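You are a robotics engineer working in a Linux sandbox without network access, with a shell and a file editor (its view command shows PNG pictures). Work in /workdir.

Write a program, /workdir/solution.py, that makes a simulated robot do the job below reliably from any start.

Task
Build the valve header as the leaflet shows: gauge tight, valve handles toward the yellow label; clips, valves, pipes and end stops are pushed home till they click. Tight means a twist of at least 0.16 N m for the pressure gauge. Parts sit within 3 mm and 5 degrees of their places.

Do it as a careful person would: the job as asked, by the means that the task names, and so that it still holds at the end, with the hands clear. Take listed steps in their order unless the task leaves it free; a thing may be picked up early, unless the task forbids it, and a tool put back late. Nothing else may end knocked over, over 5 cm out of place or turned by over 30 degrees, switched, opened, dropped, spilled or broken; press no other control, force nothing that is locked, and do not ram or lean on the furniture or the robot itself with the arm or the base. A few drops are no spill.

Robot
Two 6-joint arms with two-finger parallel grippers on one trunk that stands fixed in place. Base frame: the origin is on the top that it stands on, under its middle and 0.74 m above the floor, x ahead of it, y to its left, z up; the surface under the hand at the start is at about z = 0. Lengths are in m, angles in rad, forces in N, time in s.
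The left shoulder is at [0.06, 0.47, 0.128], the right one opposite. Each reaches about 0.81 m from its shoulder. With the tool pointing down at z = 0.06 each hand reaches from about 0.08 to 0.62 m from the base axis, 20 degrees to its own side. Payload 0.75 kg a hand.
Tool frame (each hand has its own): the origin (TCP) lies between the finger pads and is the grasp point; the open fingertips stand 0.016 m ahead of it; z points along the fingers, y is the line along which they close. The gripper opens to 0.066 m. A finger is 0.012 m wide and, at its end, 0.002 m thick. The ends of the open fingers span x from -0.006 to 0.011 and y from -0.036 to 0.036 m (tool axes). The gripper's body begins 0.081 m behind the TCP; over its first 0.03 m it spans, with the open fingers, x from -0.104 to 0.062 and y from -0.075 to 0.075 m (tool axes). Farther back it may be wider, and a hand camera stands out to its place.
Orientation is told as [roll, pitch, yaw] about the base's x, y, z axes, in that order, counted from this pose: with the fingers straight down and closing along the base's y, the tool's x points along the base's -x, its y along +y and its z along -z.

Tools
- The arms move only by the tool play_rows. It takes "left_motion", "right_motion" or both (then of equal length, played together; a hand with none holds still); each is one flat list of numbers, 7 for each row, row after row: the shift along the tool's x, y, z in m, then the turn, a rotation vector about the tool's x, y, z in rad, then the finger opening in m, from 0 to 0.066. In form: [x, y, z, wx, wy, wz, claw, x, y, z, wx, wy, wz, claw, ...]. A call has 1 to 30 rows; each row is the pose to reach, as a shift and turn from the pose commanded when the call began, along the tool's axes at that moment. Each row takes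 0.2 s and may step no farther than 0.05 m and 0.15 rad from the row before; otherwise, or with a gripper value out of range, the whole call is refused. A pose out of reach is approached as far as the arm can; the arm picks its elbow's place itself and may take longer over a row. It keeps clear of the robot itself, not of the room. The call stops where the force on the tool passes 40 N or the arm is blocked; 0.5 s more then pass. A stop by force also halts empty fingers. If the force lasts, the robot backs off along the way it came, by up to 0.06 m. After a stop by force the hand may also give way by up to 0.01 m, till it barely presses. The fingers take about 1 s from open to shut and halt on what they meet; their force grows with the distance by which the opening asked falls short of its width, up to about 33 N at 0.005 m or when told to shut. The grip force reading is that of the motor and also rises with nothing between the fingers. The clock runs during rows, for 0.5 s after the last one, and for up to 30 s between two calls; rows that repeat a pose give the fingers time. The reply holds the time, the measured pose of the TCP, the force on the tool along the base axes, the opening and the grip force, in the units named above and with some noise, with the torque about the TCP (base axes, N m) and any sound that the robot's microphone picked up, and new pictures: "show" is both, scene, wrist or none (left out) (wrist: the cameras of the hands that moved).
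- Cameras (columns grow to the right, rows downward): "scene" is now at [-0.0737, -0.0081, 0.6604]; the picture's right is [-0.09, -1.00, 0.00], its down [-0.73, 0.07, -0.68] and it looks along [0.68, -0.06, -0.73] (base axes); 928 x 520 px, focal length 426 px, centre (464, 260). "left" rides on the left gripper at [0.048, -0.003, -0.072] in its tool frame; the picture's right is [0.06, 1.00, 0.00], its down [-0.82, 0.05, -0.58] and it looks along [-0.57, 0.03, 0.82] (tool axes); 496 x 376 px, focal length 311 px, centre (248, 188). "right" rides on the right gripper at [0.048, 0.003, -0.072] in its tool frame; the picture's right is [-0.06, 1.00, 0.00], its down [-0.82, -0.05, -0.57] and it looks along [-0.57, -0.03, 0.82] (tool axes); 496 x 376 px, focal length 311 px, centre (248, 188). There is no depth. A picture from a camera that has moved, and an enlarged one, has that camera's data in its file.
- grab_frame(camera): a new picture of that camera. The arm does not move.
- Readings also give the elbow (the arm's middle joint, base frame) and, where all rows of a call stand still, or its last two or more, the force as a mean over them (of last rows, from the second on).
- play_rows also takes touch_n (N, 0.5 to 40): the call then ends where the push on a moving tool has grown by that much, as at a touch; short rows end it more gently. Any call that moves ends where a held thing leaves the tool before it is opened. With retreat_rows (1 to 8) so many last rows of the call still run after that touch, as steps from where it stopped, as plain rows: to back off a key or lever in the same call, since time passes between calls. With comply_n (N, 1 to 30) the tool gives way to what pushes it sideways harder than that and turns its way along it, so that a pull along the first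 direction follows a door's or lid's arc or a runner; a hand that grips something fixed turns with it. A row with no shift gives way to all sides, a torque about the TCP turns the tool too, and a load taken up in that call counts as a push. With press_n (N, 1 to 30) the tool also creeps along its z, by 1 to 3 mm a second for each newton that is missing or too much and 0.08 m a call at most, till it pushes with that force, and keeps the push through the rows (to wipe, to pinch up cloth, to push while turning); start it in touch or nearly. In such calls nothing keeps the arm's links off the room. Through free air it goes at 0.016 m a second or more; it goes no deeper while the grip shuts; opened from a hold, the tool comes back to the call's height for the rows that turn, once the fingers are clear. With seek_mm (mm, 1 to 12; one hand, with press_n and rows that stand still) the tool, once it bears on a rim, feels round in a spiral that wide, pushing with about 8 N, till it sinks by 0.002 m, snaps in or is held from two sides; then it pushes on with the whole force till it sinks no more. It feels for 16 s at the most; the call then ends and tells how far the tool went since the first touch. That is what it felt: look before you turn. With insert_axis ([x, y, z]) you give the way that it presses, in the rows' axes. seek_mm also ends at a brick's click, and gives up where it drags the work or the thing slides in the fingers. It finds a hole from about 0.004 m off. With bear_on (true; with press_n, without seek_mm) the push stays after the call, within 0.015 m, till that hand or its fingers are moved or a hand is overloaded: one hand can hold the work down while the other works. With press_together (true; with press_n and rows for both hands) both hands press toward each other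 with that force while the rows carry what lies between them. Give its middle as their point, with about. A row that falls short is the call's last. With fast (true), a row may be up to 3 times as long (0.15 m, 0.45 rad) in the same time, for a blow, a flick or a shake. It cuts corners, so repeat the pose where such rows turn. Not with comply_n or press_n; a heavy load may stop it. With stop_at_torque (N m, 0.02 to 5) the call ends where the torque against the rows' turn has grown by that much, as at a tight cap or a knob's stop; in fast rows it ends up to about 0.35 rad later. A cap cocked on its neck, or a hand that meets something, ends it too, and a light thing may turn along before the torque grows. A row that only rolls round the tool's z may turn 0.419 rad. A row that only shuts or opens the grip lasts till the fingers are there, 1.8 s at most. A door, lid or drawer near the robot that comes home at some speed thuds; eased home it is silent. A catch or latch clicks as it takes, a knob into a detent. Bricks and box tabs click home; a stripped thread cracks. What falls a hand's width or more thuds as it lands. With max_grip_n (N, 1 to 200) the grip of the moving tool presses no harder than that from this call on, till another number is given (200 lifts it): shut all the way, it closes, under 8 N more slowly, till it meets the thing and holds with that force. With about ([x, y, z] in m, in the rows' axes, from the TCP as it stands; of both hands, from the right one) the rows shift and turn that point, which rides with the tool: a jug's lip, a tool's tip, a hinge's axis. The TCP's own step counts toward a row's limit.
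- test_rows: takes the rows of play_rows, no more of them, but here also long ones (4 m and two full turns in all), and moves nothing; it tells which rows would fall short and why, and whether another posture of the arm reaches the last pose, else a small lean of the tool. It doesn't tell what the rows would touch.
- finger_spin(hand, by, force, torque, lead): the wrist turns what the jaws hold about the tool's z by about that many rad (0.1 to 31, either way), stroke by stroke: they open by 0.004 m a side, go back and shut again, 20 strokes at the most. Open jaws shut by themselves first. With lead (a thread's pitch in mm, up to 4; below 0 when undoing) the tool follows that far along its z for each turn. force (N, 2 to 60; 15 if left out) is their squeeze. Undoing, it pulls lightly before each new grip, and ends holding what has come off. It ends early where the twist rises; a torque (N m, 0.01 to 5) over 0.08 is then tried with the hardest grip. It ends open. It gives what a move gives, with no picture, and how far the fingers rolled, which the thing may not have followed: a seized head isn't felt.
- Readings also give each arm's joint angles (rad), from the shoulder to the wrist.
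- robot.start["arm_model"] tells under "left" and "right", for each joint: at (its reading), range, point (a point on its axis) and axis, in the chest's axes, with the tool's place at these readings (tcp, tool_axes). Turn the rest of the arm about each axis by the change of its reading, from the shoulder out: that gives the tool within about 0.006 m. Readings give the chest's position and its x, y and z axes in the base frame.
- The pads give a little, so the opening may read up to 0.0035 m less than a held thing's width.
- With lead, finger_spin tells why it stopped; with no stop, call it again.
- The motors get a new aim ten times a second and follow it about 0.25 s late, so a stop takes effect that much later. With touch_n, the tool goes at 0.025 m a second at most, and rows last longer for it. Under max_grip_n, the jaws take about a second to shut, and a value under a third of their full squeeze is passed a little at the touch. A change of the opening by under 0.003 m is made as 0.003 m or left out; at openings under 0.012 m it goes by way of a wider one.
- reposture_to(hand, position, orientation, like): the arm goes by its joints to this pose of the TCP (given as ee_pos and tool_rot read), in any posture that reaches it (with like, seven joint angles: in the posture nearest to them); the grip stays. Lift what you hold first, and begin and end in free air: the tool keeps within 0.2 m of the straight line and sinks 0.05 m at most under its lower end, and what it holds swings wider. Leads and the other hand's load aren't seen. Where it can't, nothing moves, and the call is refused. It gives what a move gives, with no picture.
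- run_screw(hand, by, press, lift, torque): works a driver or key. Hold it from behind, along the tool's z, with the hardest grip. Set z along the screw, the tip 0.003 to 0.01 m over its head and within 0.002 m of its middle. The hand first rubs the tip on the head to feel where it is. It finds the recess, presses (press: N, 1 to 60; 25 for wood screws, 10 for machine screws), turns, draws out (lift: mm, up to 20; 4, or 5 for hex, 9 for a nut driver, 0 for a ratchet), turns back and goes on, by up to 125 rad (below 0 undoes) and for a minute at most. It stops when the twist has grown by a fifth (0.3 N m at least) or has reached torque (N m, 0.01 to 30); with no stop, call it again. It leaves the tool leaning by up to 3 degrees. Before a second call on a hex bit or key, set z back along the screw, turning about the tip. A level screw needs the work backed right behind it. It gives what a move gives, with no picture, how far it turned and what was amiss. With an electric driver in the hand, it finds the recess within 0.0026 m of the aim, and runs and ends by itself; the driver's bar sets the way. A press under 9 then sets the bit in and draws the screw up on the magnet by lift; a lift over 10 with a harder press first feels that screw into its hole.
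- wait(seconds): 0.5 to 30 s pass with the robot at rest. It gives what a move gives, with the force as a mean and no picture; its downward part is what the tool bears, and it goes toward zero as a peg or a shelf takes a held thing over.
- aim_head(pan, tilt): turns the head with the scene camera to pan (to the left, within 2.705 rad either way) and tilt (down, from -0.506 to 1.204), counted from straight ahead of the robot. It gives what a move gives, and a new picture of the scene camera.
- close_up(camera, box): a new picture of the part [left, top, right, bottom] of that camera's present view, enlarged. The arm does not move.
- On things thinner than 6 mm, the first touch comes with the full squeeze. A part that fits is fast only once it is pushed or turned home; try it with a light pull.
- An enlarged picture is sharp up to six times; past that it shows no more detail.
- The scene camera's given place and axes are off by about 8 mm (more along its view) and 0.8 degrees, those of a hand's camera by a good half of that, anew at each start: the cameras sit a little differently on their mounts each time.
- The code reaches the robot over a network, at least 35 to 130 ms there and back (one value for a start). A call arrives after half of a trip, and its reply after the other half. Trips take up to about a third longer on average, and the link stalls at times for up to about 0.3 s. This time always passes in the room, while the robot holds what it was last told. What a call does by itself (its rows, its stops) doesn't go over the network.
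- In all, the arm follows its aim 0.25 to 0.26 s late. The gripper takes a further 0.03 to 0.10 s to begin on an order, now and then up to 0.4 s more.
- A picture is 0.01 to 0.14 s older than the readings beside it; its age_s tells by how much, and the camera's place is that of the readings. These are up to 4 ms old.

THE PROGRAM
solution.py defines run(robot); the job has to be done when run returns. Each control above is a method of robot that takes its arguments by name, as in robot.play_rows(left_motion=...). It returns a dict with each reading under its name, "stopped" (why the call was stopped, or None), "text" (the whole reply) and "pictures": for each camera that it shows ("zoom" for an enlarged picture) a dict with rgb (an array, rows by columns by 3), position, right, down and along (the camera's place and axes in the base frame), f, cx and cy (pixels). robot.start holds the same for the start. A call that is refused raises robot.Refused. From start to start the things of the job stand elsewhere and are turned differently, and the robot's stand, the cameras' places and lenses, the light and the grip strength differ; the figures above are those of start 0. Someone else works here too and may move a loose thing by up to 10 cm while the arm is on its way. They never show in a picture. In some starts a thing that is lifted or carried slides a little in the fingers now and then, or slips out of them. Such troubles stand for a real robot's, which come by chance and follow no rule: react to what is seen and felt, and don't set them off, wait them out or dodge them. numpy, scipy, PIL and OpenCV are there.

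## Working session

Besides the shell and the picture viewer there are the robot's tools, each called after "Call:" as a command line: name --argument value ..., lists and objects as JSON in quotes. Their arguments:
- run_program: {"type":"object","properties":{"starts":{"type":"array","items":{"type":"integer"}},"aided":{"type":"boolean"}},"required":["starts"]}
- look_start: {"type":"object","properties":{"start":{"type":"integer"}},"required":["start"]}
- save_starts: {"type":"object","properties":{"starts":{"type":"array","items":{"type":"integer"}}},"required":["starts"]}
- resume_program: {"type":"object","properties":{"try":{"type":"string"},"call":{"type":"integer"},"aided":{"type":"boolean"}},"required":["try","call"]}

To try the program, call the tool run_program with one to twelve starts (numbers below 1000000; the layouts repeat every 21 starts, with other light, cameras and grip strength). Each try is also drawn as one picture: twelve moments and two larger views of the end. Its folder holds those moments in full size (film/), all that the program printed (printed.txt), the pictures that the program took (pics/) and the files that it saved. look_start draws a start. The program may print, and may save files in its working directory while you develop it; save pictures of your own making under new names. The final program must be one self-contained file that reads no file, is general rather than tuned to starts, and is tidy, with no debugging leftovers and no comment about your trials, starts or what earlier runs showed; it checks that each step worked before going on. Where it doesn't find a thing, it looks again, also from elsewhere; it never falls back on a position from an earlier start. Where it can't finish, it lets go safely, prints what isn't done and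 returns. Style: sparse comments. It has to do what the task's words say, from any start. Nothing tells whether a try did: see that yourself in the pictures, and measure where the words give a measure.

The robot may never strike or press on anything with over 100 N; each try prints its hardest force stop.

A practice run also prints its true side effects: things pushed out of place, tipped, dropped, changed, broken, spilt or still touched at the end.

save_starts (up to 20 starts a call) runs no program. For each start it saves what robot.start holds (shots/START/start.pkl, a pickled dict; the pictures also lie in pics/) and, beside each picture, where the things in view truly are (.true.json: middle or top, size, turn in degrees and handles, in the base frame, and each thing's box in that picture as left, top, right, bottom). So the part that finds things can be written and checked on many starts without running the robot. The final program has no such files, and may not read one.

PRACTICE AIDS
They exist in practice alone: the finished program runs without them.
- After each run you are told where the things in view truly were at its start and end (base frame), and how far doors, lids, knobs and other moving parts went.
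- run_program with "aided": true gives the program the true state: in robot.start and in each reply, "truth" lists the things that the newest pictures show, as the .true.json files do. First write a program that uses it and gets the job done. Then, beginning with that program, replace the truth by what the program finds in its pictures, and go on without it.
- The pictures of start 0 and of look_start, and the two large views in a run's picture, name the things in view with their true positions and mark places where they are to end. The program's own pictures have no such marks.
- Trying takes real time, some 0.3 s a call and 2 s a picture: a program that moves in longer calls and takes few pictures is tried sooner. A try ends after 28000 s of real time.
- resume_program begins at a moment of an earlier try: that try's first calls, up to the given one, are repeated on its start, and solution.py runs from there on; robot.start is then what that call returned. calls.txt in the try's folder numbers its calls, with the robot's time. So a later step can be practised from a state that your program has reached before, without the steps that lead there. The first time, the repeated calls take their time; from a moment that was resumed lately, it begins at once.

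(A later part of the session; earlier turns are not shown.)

View /workdir/runs/077_start525/film.png

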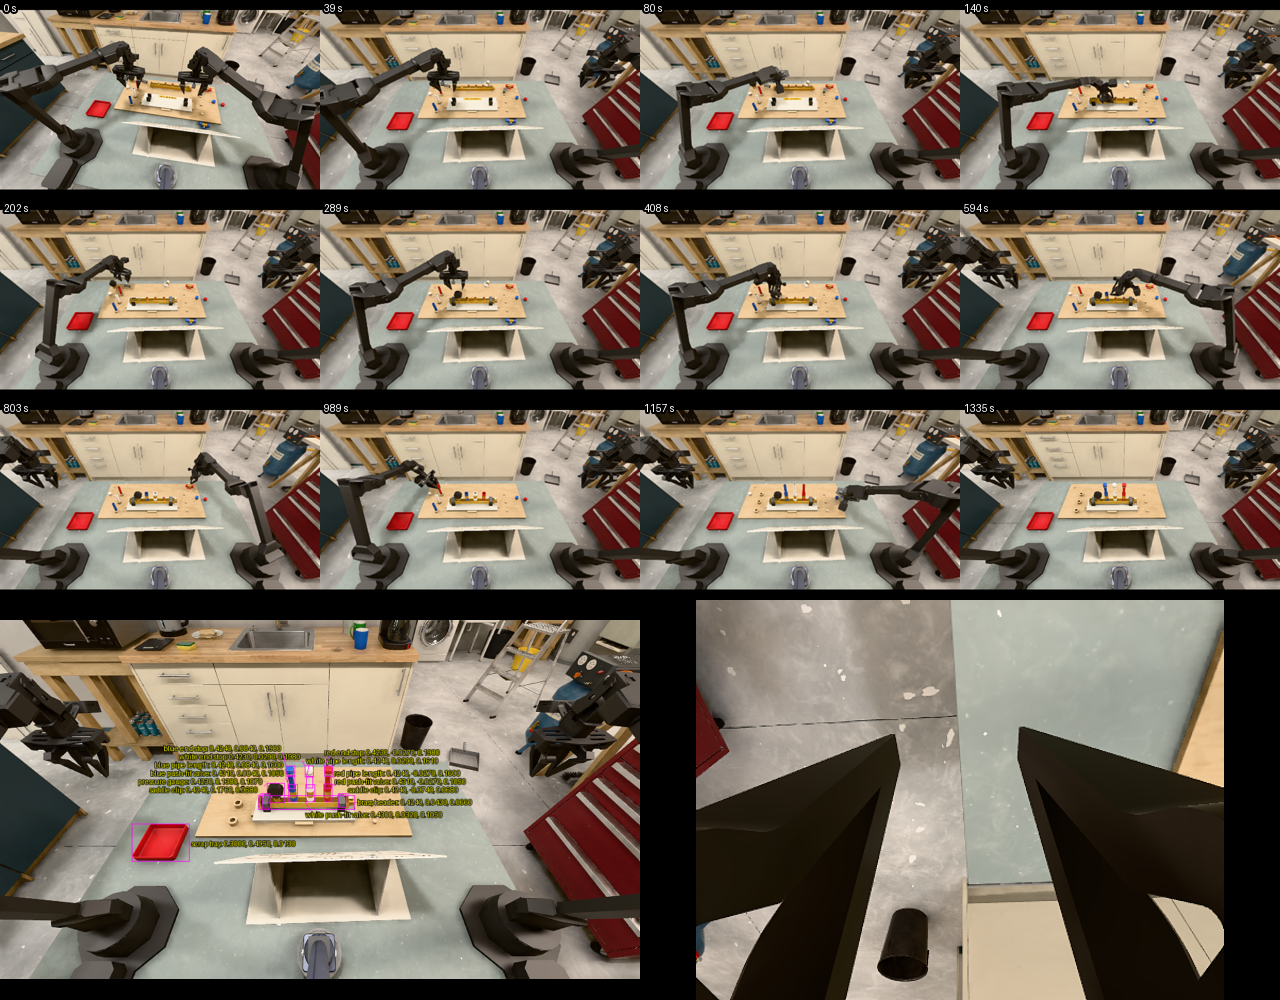

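```bash
cd /workdir; cat src/i_job.py
```

```text
# ---------------------------------------------------------------- the job

ORDER = ['header', 'first clip', 'second clip', 'gauge', 'blue valve', 'white valve', 'red valve',
         'red pipe', 'white pipe', 'blue pipe', 'red stop', 'white stop', 'blue stop']
SEAT = {'header': 43.5, 'clip': 44.5, 'gauge': 18.5, 'valve': 16.5, 'pipe': 43.5, 'stop': 69.5}
SUNK = {'header': 4.5, 'clip': 4.8, 'gauge': 3.3, 'valve': 11., 'pipe': 11., 'stop': 11.}
HOVER, TAPS = 6., 9


class Job:
    def __init__(self, robot):
        self.robot, self.bench = robot, Bench()
        self.hands = [Hand(robot, side) for side in (LEFT, RIGHT)]
        self.hands[0].other, self.hands[1].other = self.hands[::-1]
        self.eyes = Eyes(robot, self.bench, self.hands)
        self.current = None

    def travel(self, hand, T, opening=None):
        q, room = hand.solve(T)
        if room < -.05:
            raise Trouble('out of reach')
        obstacles = self.bench.shape(hand.held) + hand.other.shape()
        hand.follow(route(hand, q, obstacles, hand.width if opening is None else opening), opening)

    def park(self, hand):
        if not hand.parked():
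            self.travel(hand, park_pose(hand.side))

    def prepare(self):
        for hand in self.hands:
            hand.rest_at(inverse(hand.side, park_pose(hand.side))[0])
        self.eyes.find_bench()
        middle = self.bench.mount[:3, 3]
        for hand in self.hands:
            shots, s = [], hand.side
            for at, lean, yaw, opening in (((-60, -120, 200), (0, 0), 0, OPEN), ((-10, -40, 170), (.1, .5), .9, 44),
                                           ((0, -130, 150), (.4, .4), -.3, 28)):
                R = frame([lean[0], lean[1] * s, -1], -heading(yaw * s))
                self.travel(hand, pose(middle + np.array(at) * [1, s, 1], R), opening)
                shots.append((self.robot.grab_frame(camera=hand.name)['pictures'][hand.name], hand.q, hand.width))
            self.eyes.calibrate(hand, shots)
            self.park(hand)
            self.eyes.balance(hand)

    def goals(self, part):
        bench = self.bench
        if part.kind == 'header':
            return [bench.mount @ pose(SEAT['header'] * Z)]
        if part.kind == 'clip':
            places = [bench.mount @ pose([0, y, SEAT['clip']]) for y in (-SADDLE_Y, SADDLE_Y)]
            return [T for T in places if not any(p.kind == 'clip' and p.home and norm((p.T - T)[:3, 3]) < 20 for p in bench.parts)]
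        header = bench['header'].T
        if part.kind == 'gauge':
            return [header @ pose([0, STUD_Y, SEAT['gauge']])]
        kinds = ['valve', 'pipe', 'stop']
        return [header @ pose([0, SPIGOT_Y[part.colour], sum(SEAT[k] for k in kinds[:kinds.index(part.kind) + 1])])]

    def planner(self, part):
        """The plan for the part that is being fitted; any other is only set aside."""
        if part is self.current:
            goals = self.goals(part)
        else:
            foot = np.r_[part.centre()[:2], apply(part.T, part.skin)[:, 2].min()]
            wanted = foot if self.current is None or self.current.T is None else self.current.centre()
            spots = [spot for spot, *_ in free_spots(self.bench, part) if norm(spot - foot) > 70 and norm(spot - wanted) > 130]
            goals = [shifted(part.T, spot - foot) for spot in spots]
        return Planner(self.bench, self.hands, part, goals, [goals[0] @ FLIP] * (part.kind == 'header'))

    def choose(self, part):
        """The plan for the part, or for a loose neighbour without which it is much easier to take."""
        plan = self.planner(part).pick()
        options = [(plan.cost, plan)]
        loose = [p for p in self.bench.parts if p is not part and not p.home and p.T is not None and plan.cost > HARD]
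        apart = lambda p: p.shape.at(p.T).distance(apply(part.T, part.skin)).min()
        for other in sorted(loose, key=apart)[:3]:
            aside, T = self.planner(other).pick(), other.T
            anyway = 90 + apart(other) if apart(other) < 70 else np.inf
            other.T = None
            options.append((REGRIP + aside.cost + min(self.planner(part).pick().cost, anyway), aside))
            other.T = T
        cost, plan = min(options, key=lambda option: option[0])
        if not np.isfinite(cost):
            part.doubt()
            raise Trouble(f'the {part.name} cannot be taken as it lies')
        return plan

    def opening(self, hand, tool, width, part):
        """How wide the fingers can open round a part without touching its neighbours."""
        q = hand.solve(np.array([tool @ pose(-back * Z) for back in (0, 10, 25)]))[0]
        others = self.bench.shape(part)
        choices = np.minimum(width + np.linspace(SPARE, SNUG, 3), OPEN)
        return max(choices, key=lambda w: clearance(others, hand.points(q, w), RADII + WARY, 1).min() + w / 6)

    def take(self, plan):
        hand, part = plan.hand, plan.part
        self.park(hand.other)
        part.failed.append((hand.side, part.T @ plan.grip))
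        self.grasp(hand, part, plan.grip, plan.width, 3.5 if plan.way is None else 6.5)
        return hand

    def drag(self, plan):
        hand = self.take(plan)
        hand.follow(hand.solve(np.array([shifted(hand.pose(), v) for v in plan.way]))[0])
        self.release(hand)
        plan.part.failed = []
        plan.part.forget()
        self.clear()

    def pick(self, plan):
        hand, part = self.take(plan), plan.part
        self.raise_part(hand)
        self.check_hold(hand)
        hand.firm, part.failed, part.used = plan.firm, [], part.used + [(hand.side, plan.grip)]
        return hand

    def sight(self, hand, part, enough):
        """Makes sure, by the hand camera, of how a loose part lies."""
        eyes, view = self.eyes, hand.view(part.centre(), part.radius + 12)
        T = eyes.spot(view, part, eyes.carried(hand), part.T, enough)
        if T is None:
            part.doubt()
            raise Trouble(f'the {part.name} is not to be seen')
        before, part.T = part.T, eyes.ends(view, part, T, eyes.carried(hand))
        if unlike(part, before, part.T) > 1:
            raise Trouble(f'the {part.name} does not lie as thought')

    def grasp(self, hand, part, G, width, over=3.5):
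        self.travel(hand, part.T @ G @ pose(-BACK * Z), self.opening(hand, part.T @ G, width, part))
        for back in (BACK, 22):
            if back < BACK:
                hand.slide(part.T @ G @ pose(-back * Z), 15)
            self.eyes.locate(hand, without=None if part.home else part)
            if not part.home:
                self.sight(hand, part, .75 if back == BACK else .35)
        if hand.reach(part.T @ G, 8, 2) > 5:
            raise Trouble(f'the fingers do not get round the {part.name}')
        hand.jaws(0)
        # flat faces that are taken askew turn square to the pads
        flat, thick = {'clip': (Y, 20), 'header': (Z, 25.4)}.get(part.kind, (0 * X, 0))
        skew = abs(G[:3, 1] @ flat) > .7
        if not (thick if skew else width) - 3.5 < hand.width + 1.2 < width + over:
            raise Trouble(f'the grip on the {part.name} missed')
        hand.held, hand.grip, hand.span = part, inv(part.T) @ hand.pose(), hand.width
        hand.grip = hand.grip @ pose((inv(hand.grip) @ G)[1, 3] * Y)
        if skew and hand.width < thick + 3:
            hand.grip = turn(swing(hand.grip[:3, 1], G[:3, 1] @ flat * flat), apply(hand.grip, PAD)) @ hand.grip

    def check_hold(self, hand):
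        if hand.width < hand.span - 8:
            hand.lose()
        if hand.held is None:
            raise Trouble('it slipped out of the fingers')
        self.eyes.check_grip(hand)

    def raise_part(self, hand):
        """Lifts the gripped part; if it stays down, lets go of it and trusts the arm with less."""
        part, T = hand.held, hand.pose()
        hand.load = part.weight
        if not hand.lift(lift_of(part)) and hand.held is not None:
            if part.weight > HEAVY:
                hand.strength = max(535., min(hand.strength, hand.strain(hand.q)) - 10)
            hand.trim[:] = 0
            hand.slide(T, 4)
            self.release(hand)
            raise Trouble('it does not come up')

    def release(self, hand, T=None):
        part = hand.held
        part.T = hand.pose() @ inv(hand.grip) if T is None else T
        hand.held, hand.load = None, 0.
        hand.jaws(self.opening(hand, hand.pose(), hand.width + 1.5, part))
        self.withdraw(hand)

    def withdraw(self, hand):
        """Draws the open fingers back from what lies between them."""
        T = hand.pose()
        back, inward = -T[:3, 2], unit((shoulder(hand.side) - T[:3, 3]) * [1, 1, 0])
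        for v in (BACK * back, 35 * back, 30 * back + 15 * inward, 30 * Z, 20 * back):
            if hand.can_slide(shifted(T, v)):
                hand.slide(shifted(T, v), 10)
                break
        if hand.astray:
            hand.rest_at(hand.q)

    def bring_over(self, hand, T):
        self.travel(hand, T @ hand.grip)
        self.check_hold(hand)
        self.eyes.locate(hand)

    def put_down(self, hand, T):
        if hand.held.foot(T) > RAISED:
            self.enter(hand, T)
            return self.release(hand, T)
        self.bring_over(hand, shifted(T, lift_of(hand.held) * Z))
        hand.slide(shifted(T, 6 * Z) @ hand.grip, 10)
        hand.slide(shifted(T, -3 * Z) @ hand.grip, 1.5, learn=False)
        hand.bear(0)
        self.release(hand)

    def align(self, hand, goal, height):
        """Brings the held part to a height over its goal; returns the tool's pose for the goal."""
        part = hand.held
        want = shifted(goal, height * Z)
        tool = want @ hand.grip
        for _ in range(3):
            hand.slide(tool, 6)
            T, _ = self.eyes.held_pose(hand, want[:3, 3], 150 if part.kind == 'header' else 35)
            if part.round:
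                want = pose(want[:3, 3], frame(want[:3, 2], T[:3, 0]))
            v, w = gap(T, want)
            tool = want @ inv(T) @ hand.pose()
            if norm(v[:2]) < 1.3 and abs(v[2]) < 3 and norm(w) < 1.5 * DEG:
                break
        return shifted(tool, -height * Z)

    def feel(self, hand, tool, missed):
        """Taps the held part on the rim of its seat, each time where the seat most likely is, till it sinks in."""
        part, kind = hand.held, hand.held.kind
        depth, slack = DEPTH[kind], {'header': (1.2, 9, 1), 'clip': (1.4, 1.1, 1)}.get(kind, (1, 1, 1))
        where = lambda: ((hand.pose() - tool) @ inv(hand.grip))[:3, 3]
        spots = np.mgrid[-4:4.1:.4, -4:4.1:.4, :1].reshape(3, -1).T
        fits = lambda at, within: np.exp(-np.sum(((spots - at[..., None, :] * [1, 1, 0]) / within) ** 2, -1))
        odds, drift, top = fits(np.zeros(3), (3, 1.9, 1) if part.round else 2.2), np.zeros(3), depth + 4
        for at in missed:
            odds *= 1 - .5 * fits(at, 1.4 * np.array(slack))
        for _ in range(TAPS // 2 if part.round else TAPS):
            aim = spots[(fits(spots, slack) @ odds).argmax()]
            low = shifted(tool, aim - drift + (depth - 7) * Z)
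            hand.tap(low, tool[2, 3] + top, 4.5 * part.round)
            at = where()
            if kind == 'clip' and at[2] > depth - 3:
                hand.wriggle(low, (low @ inv(hand.grip))[:3, 3])
            if where()[2] < depth - 3:
                return True
            odds *= 1 - .9 * fits(at, slack)
            missed.append(at)
            if kind == 'clip':
                between_ribs = fits(at, (1.6, 99, 1))
                odds *= .2 + (between_ribs if at[2] < depth + 1.5 else 1 - between_ribs)
            drift += np.clip((at - aim) * [.4, .4, 0], -.5, .5)
            top = (hand.pose() - tool)[2, 3] + 3.5

    def sway(self, colour, p):
        """How far the leaning stack of a colour has taken a point aside."""
        for part in self.bench.parts:
            if part.home and part.colour:
                part.T = self.goals(part)[0]
        valve = self.bench[colour + ' valve']
        own = apply(inv(valve.T), p)
        self.eyes.leans()
        return (apply(valve.T, own) - p) * [1, 1, 0]

    def enter(self, hand, goal):
        """Lowers the held part into its seat; returns the tool's pose for the goal."""
        part, missed = hand.held, []
        for _ in range(6 if part.round else 3):
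            aside = self.sway(part.colour, goal[:3, 3] + DEPTH[part.kind] * Z) if part.round else 0 * Z
            self.bring_over(hand, shifted(goal, aside + lift_of(part) * Z))
            tool = self.align(hand, shifted(goal, aside), DEPTH[part.kind] + HOVER)
            height = lambda: (hand.pose() - tool)[2, 3]
            if self.feel(hand, tool, missed):
                hand.slide(shifted(hand.pose(), -(height() + 1) * Z), 2.5, learn=False)
                if height() < SUNK[part.kind]:
                    return shifted(tool, -aside)
            hand.slide(shifted(hand.pose(), (lift_of(part) - height()) * Z), 4)
            if part.round:
                hand.rise(30)
        raise Trouble('it does not go in')

    def push(self, hand, lowest):
        """Pushes down ever harder till something snaps, or till the tool has sunk too far."""
        force = 7.
        for reading in (23, 30, 34, 37, 42, None):
            if 'snap' in hand.heard or hand.pose()[2, 3] < lowest or hand.bear(force) or reading is None:
                break
            force += np.clip((reading - hand.force[2]) / 1.45, 1.5, 10)
        hand.bear(0)
        return 'snap' in hand.heard

    def press(self, part):
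        """Presses a part home with the tips of the shut fingers."""
        top = apply(part.T, part.skin)[:, 2].max()
        tip = np.r_[part.T[:2, 3], top]
        turns = [rot(lean * DEG * heading(a)) @ rot(yaw * Z) @ DOWN for lean in (0, 10, 20)
                 for a in np.arange(0, 2 * PI, PI / 4 if lean else 7) for yaw in np.arange(0, 2 * PI, PI / 6)]
        tools = np.array([pose(tip - R @ TIP, R) for R in turns])
        planner = self.planner(part)
        cost = np.array([planner.rate(h, tools, np.full(len(tools), -SNUG), True, purpose=LIFT) for h in self.hands])
        cost += 8 * (1 + tools[:, 2, 2])
        if not np.isfinite(cost.min()):
            return False
        h, i = np.unravel_index(cost.argmin(), cost.shape)
        hand, tool = self.hands[h], tools[i]
        hand.heard = ''
        self.park(hand.other)
        self.travel(hand, shifted(tool, 22 * Z), 0)
        self.eyes.locate(hand)
        hand.reach(shifted(tool, 5 * Z), 5)
        hand.slide(shifted(tool, -5 * Z), 1.5, learn=False)
        snapped = self.push(hand, tool[2, 3] - 16)
        part.home = part.home or snapped
        self.withdraw(hand)
        return snapped

    def screw(self, part):
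        """Turns the gauge tight in half turns, holding it from above by its faces or by its rim."""
        planner, pinches, options = self.planner(part), ((22.5, 42, 1), (50, 45, 0)), []
        for hand, lean, side, (width, z, along) in itertools.product(self.hands, (0, 3, 6, 9), (-1, 1), pinches):
            pinch = apply(part.T, [.8, 0, z])
            outward = unit((pinch - shoulder(hand.side)) * [1, 1, 0])
            R = frame(np.tan(lean * DEG) * outward - Z, side * part.T[:3, along])
            tool = pose(pinch - R[:, 2] * PAD[2], R)
            q, room = hand.solve(np.array([tool @ turn(a * Z) for a in np.linspace(-LEAD_IN, PI, 9)]))
            if room.min() > .1 and np.abs(np.diff(q, axis=0)).max() < 1:
                cost = planner.rate(hand, tool[None], np.array([OPEN]), True, purpose=LIFT)[0]
                options.append((cost + lean / 2 + width / 10, hand, tool, width))
        cost, hand, tool, width = min(options, key=lambda o: o[0], default=(np.inf,) * 4)
        if not np.isfinite(cost):
            raise Trouble('no grip to turn it with')
        self.park(hand.other)
        self.grasp(hand, part, inv(part.T) @ tool, width)
        hand.held = None
        goal, hand.heard = self.goals(part)[0], ''
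        zero = hand.rolled() + gap(goal, part.T)[1][2]
        turned, tight = hand.wind(zero)
        for _ in range(2):
            if tight and np.cos(turned) < np.cos(4.5 * DEG):
                hand.unwind(zero, turned)
                turned, tight = hand.wind(zero)
        part.T, part.home = goal @ turn(-turned * Z), tight
        hand.jaws(OPEN)
        self.withdraw(hand)
        self.secure(hand.heard)
        return tight

    def secure(self, heard):
        """Presses the clips home again if more were heard to pop out than to snap back."""
        loose = heard.count('pop') - heard.count('snap')
        for name in 2 * ('first clip', 'second clip'):
            if loose > 0:
                loose -= self.press(self.bench[name])

    def fit_part(self, hand, goal):
        part = hand.held
        hand.heard, hand.firm = '', False
        tool = self.enter(hand, goal)
        part.home = part.kind not in ('header', 'gauge') and self.push(hand, tool[2, 3] - 4)
        part.set_in = 0 if part.home else 4 if part.kind == 'gauge' else 2
        if part.round:
            self.centre(hand, tool)
        self.release(hand, goal)

    def centre(self, hand, tool):
        """Takes the tool sideways over a pose, and with it the stack that it holds."""
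        for _ in range(2):
            v = (tool - hand.pose())[:3, 3] * [1, 1, 0]
            if norm(v) > .8:
                hand.slide(shifted(hand.pose(), v), .7, learn=False)

    def upright(self, stop):
        """Whether a finished stack stands straight; if not, it is set right by its end stop."""
        goal = self.goals(stop)[0]
        if norm(self.sway(stop.colour, stop.centre(goal))) < 2.2:
            return True
        hand = self.take_fitted(stop)
        self.centre(hand, pose(goal[:3, 3], stop.T[:3, :3]) @ hand.grip)
        self.release(hand, goal)
        self.park(hand)

    def square(self, valve):
        """Whether a fitted valve's handle faces the label; if not, the valve is turned on its spigot."""
        goal, hand = self.goals(valve)[0], self.overlook(valve.centre(), 140)
        self.eyes.facing(hand, valve)
        off = gap(valve.T, goal)[1]
        if norm(off) < 3 * DEG:
            return True
        hand = self.take_fitted(valve)
        hand.slide(turn(off, goal[:3, 3]) @ hand.pose(), 3, learn=False)
        self.release(hand, goal)

    def take_fitted(self, part):
        plan = self.planner(part).pick()
        if not np.isfinite(plan.cost):
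            raise Trouble('there is no room to take hold of it')
        return self.take(plan)

    def fasten(self, part):
        """Works on a part that sits in its place but is not fast yet; in the end it is taken out again."""
        part.set_in -= 1
        for hand in self.hands:
            self.park(hand)
        if not self.eyes.seated(part):
            part.set_in = 0
            raise Trouble('it does not sit in its place')
        part.home = part.kind == 'header' or (self.screw if part.kind == 'gauge' else self.press)(part)
        if not part.home:
            if not part.set_in and part.kind == 'valve':
                part.T, part.lead = part.T @ UPEND['valve'], 0.
            raise Trouble('it is not fast')

    def advance(self, part):
        """Takes the part one step on: to its place, or to where it can be taken anew."""
        hand = next((h for h in self.hands if h.held is not None), None)
        if hand is None:
            if part.T is None:
                self.search(part)
            if part.set_in and part.foot(part.T) > RAISED:
                return self.fasten(part)
            part.set_in = 0
            plan = self.choose(part)
            if plan.way is not None:
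                return self.drag(plan)
            hand = self.pick(plan)
        T, twin, final = self.planner(hand.held).put(hand, hand.firm)
        hand.grip = twin @ hand.grip
        (self.fit_part if final and hand.held is part else self.put_down)(hand, T)

    def overlook(self, p, height=240):
        """Brings a hand camera as straight over a point as it will go."""
        hand = self.hands[int(p[1] < 0)]
        self.park(hand.other)
        aside = np.c_[RNG.normal(size=(600, 2)) * 110, RNG.uniform(height, height + 90, 600)]
        tools = np.array([pose(p + v, frame(-v, RNG.normal(size=3))) for v in aside]) @ inv(hand.lens)
        q, room = hand.solve(tools)
        free = (room > .2) & (clearance(self.bench.shape(), hand.points(q, OPEN), RADII + WARY) > 20)
        cost = np.linalg.norm(aside[:, :2], axis=1) + 30 * np.abs(q - hand.q).max(1)
        self.travel(hand, tools[np.where(free, cost, np.inf).argmin()], OPEN)
        return hand

    def search(self, part):
        """Looks for a part that the head does not see with the hand cameras."""
        places = [np.array([x, side * y, 20.]) for side in (1, -1) for y in (130, 390) for x in (580, 380)]
        for p in [part.centre(T) for T in part.hints] + places:
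            hand = self.overlook(p)
            self.eyes.inspect(part, self.eyes.scan([self.eyes.locate(hand)], part, self.eyes.carried(hand)), hand)
            if part.T is not None:
                return
        part.missed = []
        raise Trouble(f'the {part.name} is not to be found')

    def clear(self):
        """Takes the empty hands out of the way and looks at the bench."""
        for hand in self.hands:
            if hand.held is None:
                self.park(hand)
        self.eyes.survey()

    def recover(self):
        for hand in self.hands:
            if hand.width < hand.span - 8:
                hand.lose()
            if hand.held is not None and not hand.load:
                self.release(hand)
            if hand.held is not None:
                try:
                    return hand.rise(25 if hand.pose()[2, 3] < 250 else 2)
                except Trouble:
                    hand.held and self.release(hand)
            if hand.astray or clearance(self.bench.shape(), hand.points(hand.q[None], hand.width), RADII)[0] < 12:
                hand.jaws(hand.width + SPARE)
                self.withdraw(hand)
        self.clear()

    def install(self, part):
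        if not part.home:
            self.advance(part)
        if part.home:
            self.clear()
        return part.home

    def persist(self, step, name, times):
        """Repeats a step on a part till it is done, and sets things in order after each fault."""
        self.current, fault = self.bench[name], False
        for _ in range(times):
            try:
                if fault:
                    fault = False
                    self.recover()
                if step(self.current):
                    return
            except Exception as why:
                print(f'{name}: {why}')
                fault = True
        raise Trouble(f'the {name} is not in its place')

    def set_aside(self, hand):
        if hand.held is not None:
            T, twin, _ = self.planner(hand.held).put(hand, True)
            hand.grip = twin @ hand.grip
            self.put_down(hand, T)

    def lower(self, hand):
        """Takes a held part straight down till it meets something, and lets go."""
        if hand.held is not None:
            P = apply(hand.pose() @ inv(hand.grip), hand.held.skin)
            hand.send([shifted(hand.aim, (self.bench.ground(P) - P[:, 2]).max() * Z)], touch_n=10)
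            hand.held and self.release(hand)

    def give_up(self):
        """Sets down whatever is held and takes the hands away."""
        self.current = None
        for hand, step in itertools.product(self.hands, (self.set_aside, self.lower, self.park)):
            try:
                step(hand)
            except Exception as why:
                print(f'{hand.name} hand: {why}')


def run(robot):
    job = Job(robot)
    try:
        job.prepare()
        for name in ORDER:
            job.persist(job.install, name, 20)
            if 'valve' in name:
                job.persist(job.square, name, 6)
        for name in ORDER[-3:]:
            job.persist(job.upright, name, 4)
        print('The valve header is built.')
    except (Trouble, robot.Refused) as why:
        job.give_up()
        print(f'Not done: {why}. Not fitted:', ', '.join(name for name in ORDER if not job.bench[name].home) or 'nothing')
```

```bash
cd /workdir; cat src/h_eyes.py
```

```text
# ---------------------------------------------------------------- looking

# how far a held part may have slid (mm), swung and rolled (degrees), and by how much better it then has to fit
SWAYS = [(2, .1, 0, 1), (2.5, 6, 0, 1.08), (5, 14, 0, 1.17), (8, 25, 0, 1.25)] + [(3, 4, a, 1.25) for a in (-10, 10, -22, 22)]


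class Eyes:
    """Keeps the bench and the hands' true poses up to date from pictures."""

    def __init__(self, robot, bench, hands):
        self.robot, self.bench, self.hands = robot, bench, hands
        self.gain, self.fix = 1., np.eye(4)

    def arms(self):
        return join([hand.shape() for hand in self.hands])

    def scene(self, around, radius):
        view = View(enlarge(self.robot, 'scene', self.wide.T, self.wide, around, radius, 6), self.gain)
        view.T = self.fix @ view.told
        return view

    def tiles(self, x=450., y=230.):
        return [self.scene(np.array([x, side * y, 20]), 165) for side in (1, -1)]

    def find_bench(self):
        """Finds the mount and what stands about, and by them how the scene camera sits."""
        bench, mount = self.bench, Part('mount', MOUNT, (0, 0, 16), (Z,))
        mount.stuffs = [WHITE]
        for pan, tilt in ((0, .85), (0, .8), (.08, .9), (-.08, .85)):
            picture = self.robot.aim_head(pan=pan, tilt=tilt)['pictures']['scene']
            self.wide, self.fix = View(picture), np.eye(4)
            self.gain = white_balance(self.scene(MIDDLE, 120).raw)
            self.wide, tiles = View(picture, self.gain), self.tiles()
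            guesses = [pose(MIDDLE + [x, y, 0]) for x in (-40, 0, 40) for y in range(-160, 161, 40)]
            for _, T in Search(self.wide, Bench(), mount).candidates():
                guesses.append(pose([T[0, 3], T[1, 3], BOARD_TOP], frame(Z, T[:3, 0] * np.sign(T[0, 0]))))
            fit = max((Fit([self.wide], BOARD + MOUNT, T, leeway(10, 1.5), tries=300) for T in guesses), key=lambda f: f.score)
            fit = Fit(tiles, BOARD + MOUNT, fit.T, leeway(3, .3))
            if fit.score > .25:
                break
        else:
            raise Trouble('the mount is not to be seen')
        bench.board = bench.mount = pose([*fit.T[:2, 3], BOARD_TOP], frame(Z, fit.T[:3, 0]))
        bench.table = TABLE + [bench.board[0, 3] - MIDDLE[0], 0]
        self.fix = bench.board @ inv(fit.T)
        for view in tiles + [self.wide]:
            view.T = self.fix @ view.told
        stands = [Fit([self.wide], LEAFLET, pose([bench.board[0, 3] - x, y, 0]), leeway([12, 12, .5], [.1, .1, 3]), tries=200)
                  for x in (230, 260) for y in range(-120, 181, 25)]
        bench.clutter = [LEAFLET.at(max(stands, key=lambda f: f.score).T)]
        score, T = Search(self.wide, bench, Part('tray', TRAY, (0, 0, 13), (Z,))).find()
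        if score > .25:
            bench.clutter.append(TRAY.at(T))
        for colour, x in HOLDER_X.items():
            bench[colour + ' pipe'].T = bench.board @ pose([x, 235, 0])
        self.survey(tiles)

    def spot(self, view, part, hidden, T, enough):
        """Looks for a part in a hand's view, first where it is thought to be; None if it is not there."""
        thought, known = T, part.centre(T)
        search = Search(view, self.bench, part, hidden, known)

        def likeliest(T, propped=()):
            fits = [(*search.polish(A, 3), 0) for A in search.variants(T)] + [(*fit, .25) for fit in propped]
            found = [(score, search.explained(A), A, toll + .3 * (norm(part.centre(A) - known) > 35)) for score, A, toll in fits]
            return max(found, key=lambda f: f[0] + f[1] / 20 - f[3])[:3]

        score, edges, T = likeliest(T, search.propped(T, self.wide.eye) if part.kind == 'header' else ())
        better, A = search.find() if score < enough else (0, None)
        if A is not None:
            better, more, A = likeliest(A) if part.kind == 'header' else (better, search.explained(A), A)
            turned = part.kind == 'header' and norm(gap(A, T)[1]) > 1
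            if better > score + .12 * (unlike(part, A, T) > 1) + .13 * turned and more > edges:
                score, T = better, A
        return T if score > .25 or edges > 9 else self.spot_faint(view, part, hidden, thought)

    def spot_faint(self, view, part, hidden, T):
        """Looks for a part of one material at its known place, by whatever colour it has in this light."""
        if len(part.stuffs) == 1:
            view.learn(part.stuffs[0], part.shape.at(T), hidden)
            search = Search(view, self.bench, part, hidden, part.centre(T))
            score, T = search.polish(T, 3)
            if score > .42 and search.explained(T) > 4:
                return T

    def ends(self, view, part, T, hidden):
        """The pose T as the twin nearest to the known one, unless a valve's collars or the gauge's dial tell otherwise."""
        twins = [np.eye(4), LOOKALIKE[part.kind]] if part.kind in LOOKALIKE else part.twins
        if part.T is None:
            part.lead = 0.
        else:
            T = max(T @ np.array(twins), key=lambda A: np.trace(A[:3, :3].T @ part.T[:3, :3]))
        if part.kind not in LOOKALIKE:
            return T
        others = self.bench.shape(part).near(part.centre(T), 90) + hidden
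        if part.kind == 'gauge':
            poses, lead = T @ np.array(twins), part.lead + self.dial(view, T, others)
        else:
            S = leeway([1, 1, .3], [1.5, 1.5, 2])
            fits = [Fit([view], part.shape, T @ A, S, others, part.middle, tries=150) for A in twins]
            poses, lead = [fit.T for fit in fits], part.lead + fits[0].score - fits[1].score
        part.lead = abs(lead)
        return poses[int(lead < 0)]

    def dial(self, view, T, others):
        """How the gauge's face in view agrees with the pose T, from -1 to 1: the dial is printed and the back blank."""
        toward = unit(view.eye - apply(T, 45 * Z)) @ T[:3, 0]
        y, z = np.mgrid[-14:14.1:.5, -14:14.1:.5]
        P = apply(T, np.c_[np.full(y.size, 11 * np.sign(toward)), y.ravel(), 45 + z.ravel()])
        uv = view.project(P)
        seen = view.inside(uv) & (others.cast(view.eye, P)[1] > .95)
        rgb = view.rgb()
        face = sample(rgb[..., 1], uv.reshape(*y.shape, 2))
        ink = (cv2.medianBlur(np.uint8(255 * face), 13) / 255 - face).ravel() > .15 * exposure(rgb)
        return (2 * ramp(np.mean(ink & seen), .01, .05) - 1) * seen.mean() ** 4 * np.sign(toward) * ramp(abs(toward), .25, .5)

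    def note(self, part, T, eye):
        raised = part.foot(T) > RAISED or part.kind == 'pipe' and abs(T[2, 2]) > .9
        part.T = T if raised else self.bench.settled(part, T, part.centre(T) - eye)

    def survey(self, tiles=None):
        """Looks for all loose parts with the scene camera."""
        tiles, hidden = tiles or self.tiles(), self.arms()
        loose = [p for p in self.bench.parts if not p.home and all(hand.held is not p for hand in self.hands)]
        for part in loose:
            if part.T is not None and part.foot(part.T) < RAISED:
                view = min(tiles, key=lambda v: norm(v.project(part.centre()) - v.size / 2))
                search = Search(view, self.bench, part, hidden)
                if search.visible(part.T) > .5 and search.polish(part.T)[0] < FOUND:
                    part.forget()
        for part in loose:
            if part.T is None:
                part.hints = [part.last] * (part.last is not None) + self.scan(tiles, part, hidden)
                self.inspect(part, part.hints)
        lost = [part for part in loose if part.T is None]
        corners = lost and self.tiles(290., 370.)
        for part in lost:
            hints = self.scan(corners, part, hidden)
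            self.inspect(part, hints)
            part.hints += hints[:1]

    def scan(self, views, part, hidden):
        found = [f for view in views for f in Search(view, self.bench, part, hidden).candidates() if f[0] > .2]
        return [T for _, T in sorted(found, key=lambda f: -f[0])[:3]]

    def inspect(self, part, poses, hand=None):
        """Close looks at where a part may be, from the head or from a hand."""
        look, hidden = (hand.view, self.carried(hand)) if hand else (self.scene, self.arms())
        found = [(FOUND, None, None)]
        for T in poses:
            view = look(part.centre(T), part.radius + 25)
            search = Search(view, self.bench, part, hidden, part.centre(T))
            score, T = surest([search.polish(T, 3), search.find()])
            if score < SURE and part.kind == 'header' and not hand and T is not None:
                score, T = surest([(score, T), search.tumbled(T)])
            if score > SURE or score > FOUND and all(norm(part.centre(T) - p) > 25 for p in part.missed):
                found.append((score, T, view))
            if score > SURE:
                break
        _, T, view = surest(found)
        if T is not None:
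            self.note(part, self.ends(view, part, T, hidden), view.eye)

    def seated(self, part):
        """Whether the head sees a part sit straight where it was put; if not, it is taken as it lies, or as lost."""
        spot, arms = part.centre(), self.arms()
        view = self.scene(spot, part.radius + 30)
        around = self.bench.shape(part).near(spot, part.radius + 60)
        sight = Fit([view], around, np.eye(4), leeway(1.5, .1), arms + part.shape.at(part.T), spot, tries=250)
        view.T = inv(sight.T) @ view.T
        S = leeway([.4, 1.5, 2], [1, .5, .1]) if part.kind == 'header' else leeway([1, 1, 3], [7, 7, 5])
        fit = Fit([view], part.shape, part.T, S, arms + around, part.middle, tries=500)
        if fit.score < .22:
            return part.forget()
        if fit.T[2, 2] < np.cos((1.5 if part.kind == 'header' else 10) * DEG) or fit.T[2, 3] > part.T[2, 3] + 7:
            part.T = fit.T
            return False
        if part.kind == 'gauge' and self.dial(view, part.T, arms + around) < -.5:
            part.T = part.T @ LOOKALIKE['gauge']
            return False
        if part.kind == 'header':
            part.T = shifted(part.T, np.clip(fit.T[1, 3] - part.T[1, 3], -2.5, 2.5) * Y)
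        return True

    def leans(self):
        """Sees how the fitted valves, with all that is on them, lean in their play."""
        spot, arms = apply(self.bench['header'].T, [0, SPIGOT_Y['white'], 70]), self.arms()
        view = self.scene(spot, 85)
        around = self.bench.shape().near(spot, 110)
        sight = Fit([view], around.only(around.stuff != WOOD), np.eye(4), leeway([1.5, 1.5, 4], .6, view.T), arms, spot, tries=250)
        view.T = inv(sight.T) @ view.T
        for colour in COLOURS:
            stack = [p for p in self.bench.parts if p.home and p.colour == colour]
            fit = Fit([view], join([p.shape.at(p.T) for p in stack]), np.eye(4), leeway(.25, [1.5, 1.5, .1]),
                      arms + self.bench.shape(*stack).near(spot, 110), self.bench[colour + ' valve'].T[:3, 3], tries=250)
            for part in stack if fit.score > .25 else ():
                part.T = fit.T @ part.T

    def facing(self, hand, valve):
        """Sees from a hand which way a fitted valve faces."""
        self.locate(hand)
        view = hand.view(valve.centre(), valve.radius)
        hidden = self.carried(hand) + self.bench.shape(valve).near(valve.centre(), 90)
        T = Fit([view], valve.shape, valve.T, leeway(1.2, [1, 1, .1]), hidden, tries=200).T
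        valve.T = pose(valve.T[:3, 3], frame(Z, self.swivel(view, valve, T, hidden)[:3, 0]))

    def carried(self, hand):
        shape = finger_shape(hand.width).at(hand.pose())
        return shape + (hand.held and hand.held.shape.at(hand.pose() @ inv(hand.grip)))

    def locate(self, hand, view=None, without=None):
        """Corrects the hand's pose by what its camera shows of the bench."""
        view = view or hand.view()
        T, S = hand.pose(), hand.leeway()
        view.T = T @ hand.lens
        world = self.bench.shape(hand.held, without).near(T[:3, 3], 450)
        rough = np.abs(S[:3]).max() > 4
        fits = [Fit([view], world, np.eye(4), S, self.carried(hand), T[:3, 3], tries=1200 if rough else 400)
                for _ in range(1 + 2 * rough)]
        fit = max(fits, key=lambda f: f.score)
        if fit.score > .2 and fit.count > 40:
            hand.correct(inv(fit.T) @ T, 4 * fit.cov + np.diag([.3] * 3 + [.1 * DEG] * 3) ** 2)
            view.T = hand.pose() @ hand.lens
        return view

    def calibrate(self, hand, shots):
        """From pictures with joint angles and openings: how the camera sits on the hand, then the arm's errors."""
        hand.gain = white_balance(np.concatenate([picture['rgb'] for picture, _, _ in shots]))
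        views = [View(picture, hand.gain) for picture, _, _ in shots]
        fingers = [finger_shape(width, False) for _, _, width in shots]
        for view in views:
            view.T = hand.told_lens
        shifts = [Fit([view], shape, np.eye(4), leeway(5, .2)).T[:3, 3] for view, shape in zip(views, fingers)]
        T, S = pose(np.median(shifts, 0)), leeway(1.5, .3)
        for view, shape in zip(views, fingers):
            fit = Fit([view], shape, T, S, search=False)
            T, S = fit.T, np.linalg.cholesky(2 * fit.cov)
        hand.lens, hand.wide = inv(T) @ hand.told_lens, views[0]
        now = hand.q, hand.width
        for view, (_, hand.q, hand.width) in zip(views, shots):
            self.locate(hand, view)
        hand.q, hand.width = now

    def balance(self, hand):
        """Sets a hand camera's gains anew by the bare table top, which glares less than the plywood."""
        view = hand.view()
        uv = np.mgrid[:view.size[0]:6, :view.size[1]:6].reshape(2, -1).T
        P, rgb = view.on_level(uv, 0), view.raw[uv[:, 1], uv[:, 0]]
        bare = self.bench.within(P, -20) & ((self.bench.shape() + hand.shape()).cast(view.eye, P)[1] > .999)
        bare &= (rgb.max(1) < 250) & (rgb.min(1) > 70)
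        if bare.sum() > 150:
            gain = TABLE_TINT / np.median(rgb[bare] / rgb[bare, 1:2], 0)
            hand.gain = gain / gain.min()

    def refit_grip(self, hand, views, sways=SWAYS):
        """Finds how the held part sits in the fingers; that it has turned there is believed only where it shows well."""
        part, T = hand.held, hand.pose()
        others = hand.shape() + self.bench.shape(part).near(T[:3, 3], 120)
        snug = part.round and abs(hand.grip[2, 1]) < .5
        if snug:
            hand.square_grip()
        pad, fits = apply(hand.grip, PAD), []
        rolls = hand.width < {'header': 20, 'valve': 27}.get(part.kind, 0)
        doubt = {'stop': 4, 'clip': 3 if hand.width > 40 else 1}.get(part.kind, 1)
        for shift, spin, roll, toll in sways:
            if roll and (not rolls or surest(fits)[1].score > .35):
                break
            cant = 4 if roll else .6 if snug else 1.5
            S = leeway([shift, .15 if snug else .6, shift], [cant, spin, cant], T)
            fit = Fit(views, part.shape, T @ inv(hand.grip) @ turn(roll * DEG * Z, pad), S, others, pad)
            fits.append(((fit.explained + 12) / toll ** doubt, fit))
            if fit.score > .5:
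                break
        _, fit = surest(fits)
        if fit.score > .15:
            hand.grip = inv(fit.T) @ T
        return fit

    def swivel(self, view, part, T, hidden):
        """The pose T, turned about the round body to where a valve's handle or the gauge's stem shows."""
        if part.kind == 'valve':
            shape, body, axis, middle = handle_shape(COLOURS[part.colour]), part.shape.c[:, 0] < 5, Z, 31 * Z
        else:
            shape, body, axis, middle = part.shape.only(part.shape.stuff == BRASS), part.shape.stuff != BRASS, X, 45 * Z
        others, S = hidden + part.shape.only(body).at(T), leeway(.2, .1 + 1.9 * axis, T)
        fits = [Fit([view], shape, T @ turn(a * DEG * axis, middle), S, others, middle, False) for a in range(-15, 16, 3)]
        turns = np.array([gap(T, fit.T)[1] @ T[:3, :3] @ axis for fit in fits])
        merit = np.array([fit.score for fit in fits]) - .4 * turns ** 2
        return T @ turn(turns[merit.argmax()] * (merit.max() > .08) * axis, middle)

    def check_grip(self, hand):
        part = hand.held
        return self.refit_grip(hand, [hand.view(part.centre(hand.pose() @ inv(hand.grip)), part.radius + 8)]).score

    def held_pose(self, hand, spot, reach):
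        """The held part's pose against what lies within reach of a spot, seen from the hand and from the head."""
        part = hand.held
        target = self.bench.shape(part).near(spot, reach + 30)
        target = target.only(target.stuff != WOOD)
        near, far = hand.view(spot + 6 * Z, max(reach, 45)), self.scene(spot + 15 * Z, reach + 20)
        aim = Fit([near], target, np.eye(4), leeway(1.2, .3), self.carried(hand), spot, tries=250)
        off, cov = (aim.T, 2 * aim.cov) if aim.score > .2 else (np.eye(4), aim.S @ aim.S.T)
        arms = hand.other.shape() + hand.shape(inv(off) @ hand.pose())
        sight = Fit([far], target, np.eye(4), leeway(1.5, .1), arms + part.shape.at(hand.pose() @ inv(hand.grip)), spot, tries=250)
        far.T = off @ inv(sight.T) @ far.T
        self.refit_grip(hand, [near] + [far] * (sight.score > .2))
        grip = self.refit_grip(hand, [near], [(1, .1, 0, 1)])
        T = hand.pose() @ inv(hand.grip)
        if part.kind == 'valve' or part.kind == 'gauge' and abs(unit(near.eye - part.centre(T)) @ T[:3, 0]) > .5:
            T = self.swivel(near, part, T, grip.others)
            hand.grip = inv(T) @ hand.pose()
        if sight.score > .2:
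            cov = cov + moved_cov(grip.cov, spot - grip.about) * 2 + np.diag([.3] * 3 + [.3 * DEG] * 3) ** 2
            fit = Fit([far], part.shape, T, np.linalg.cholesky(cov), (arms + target).at(off), apply(inv(T), spot), tries=250)
            if fit.score > .2:
                T = fit.T
        return inv(off) @ T, grip.score
```

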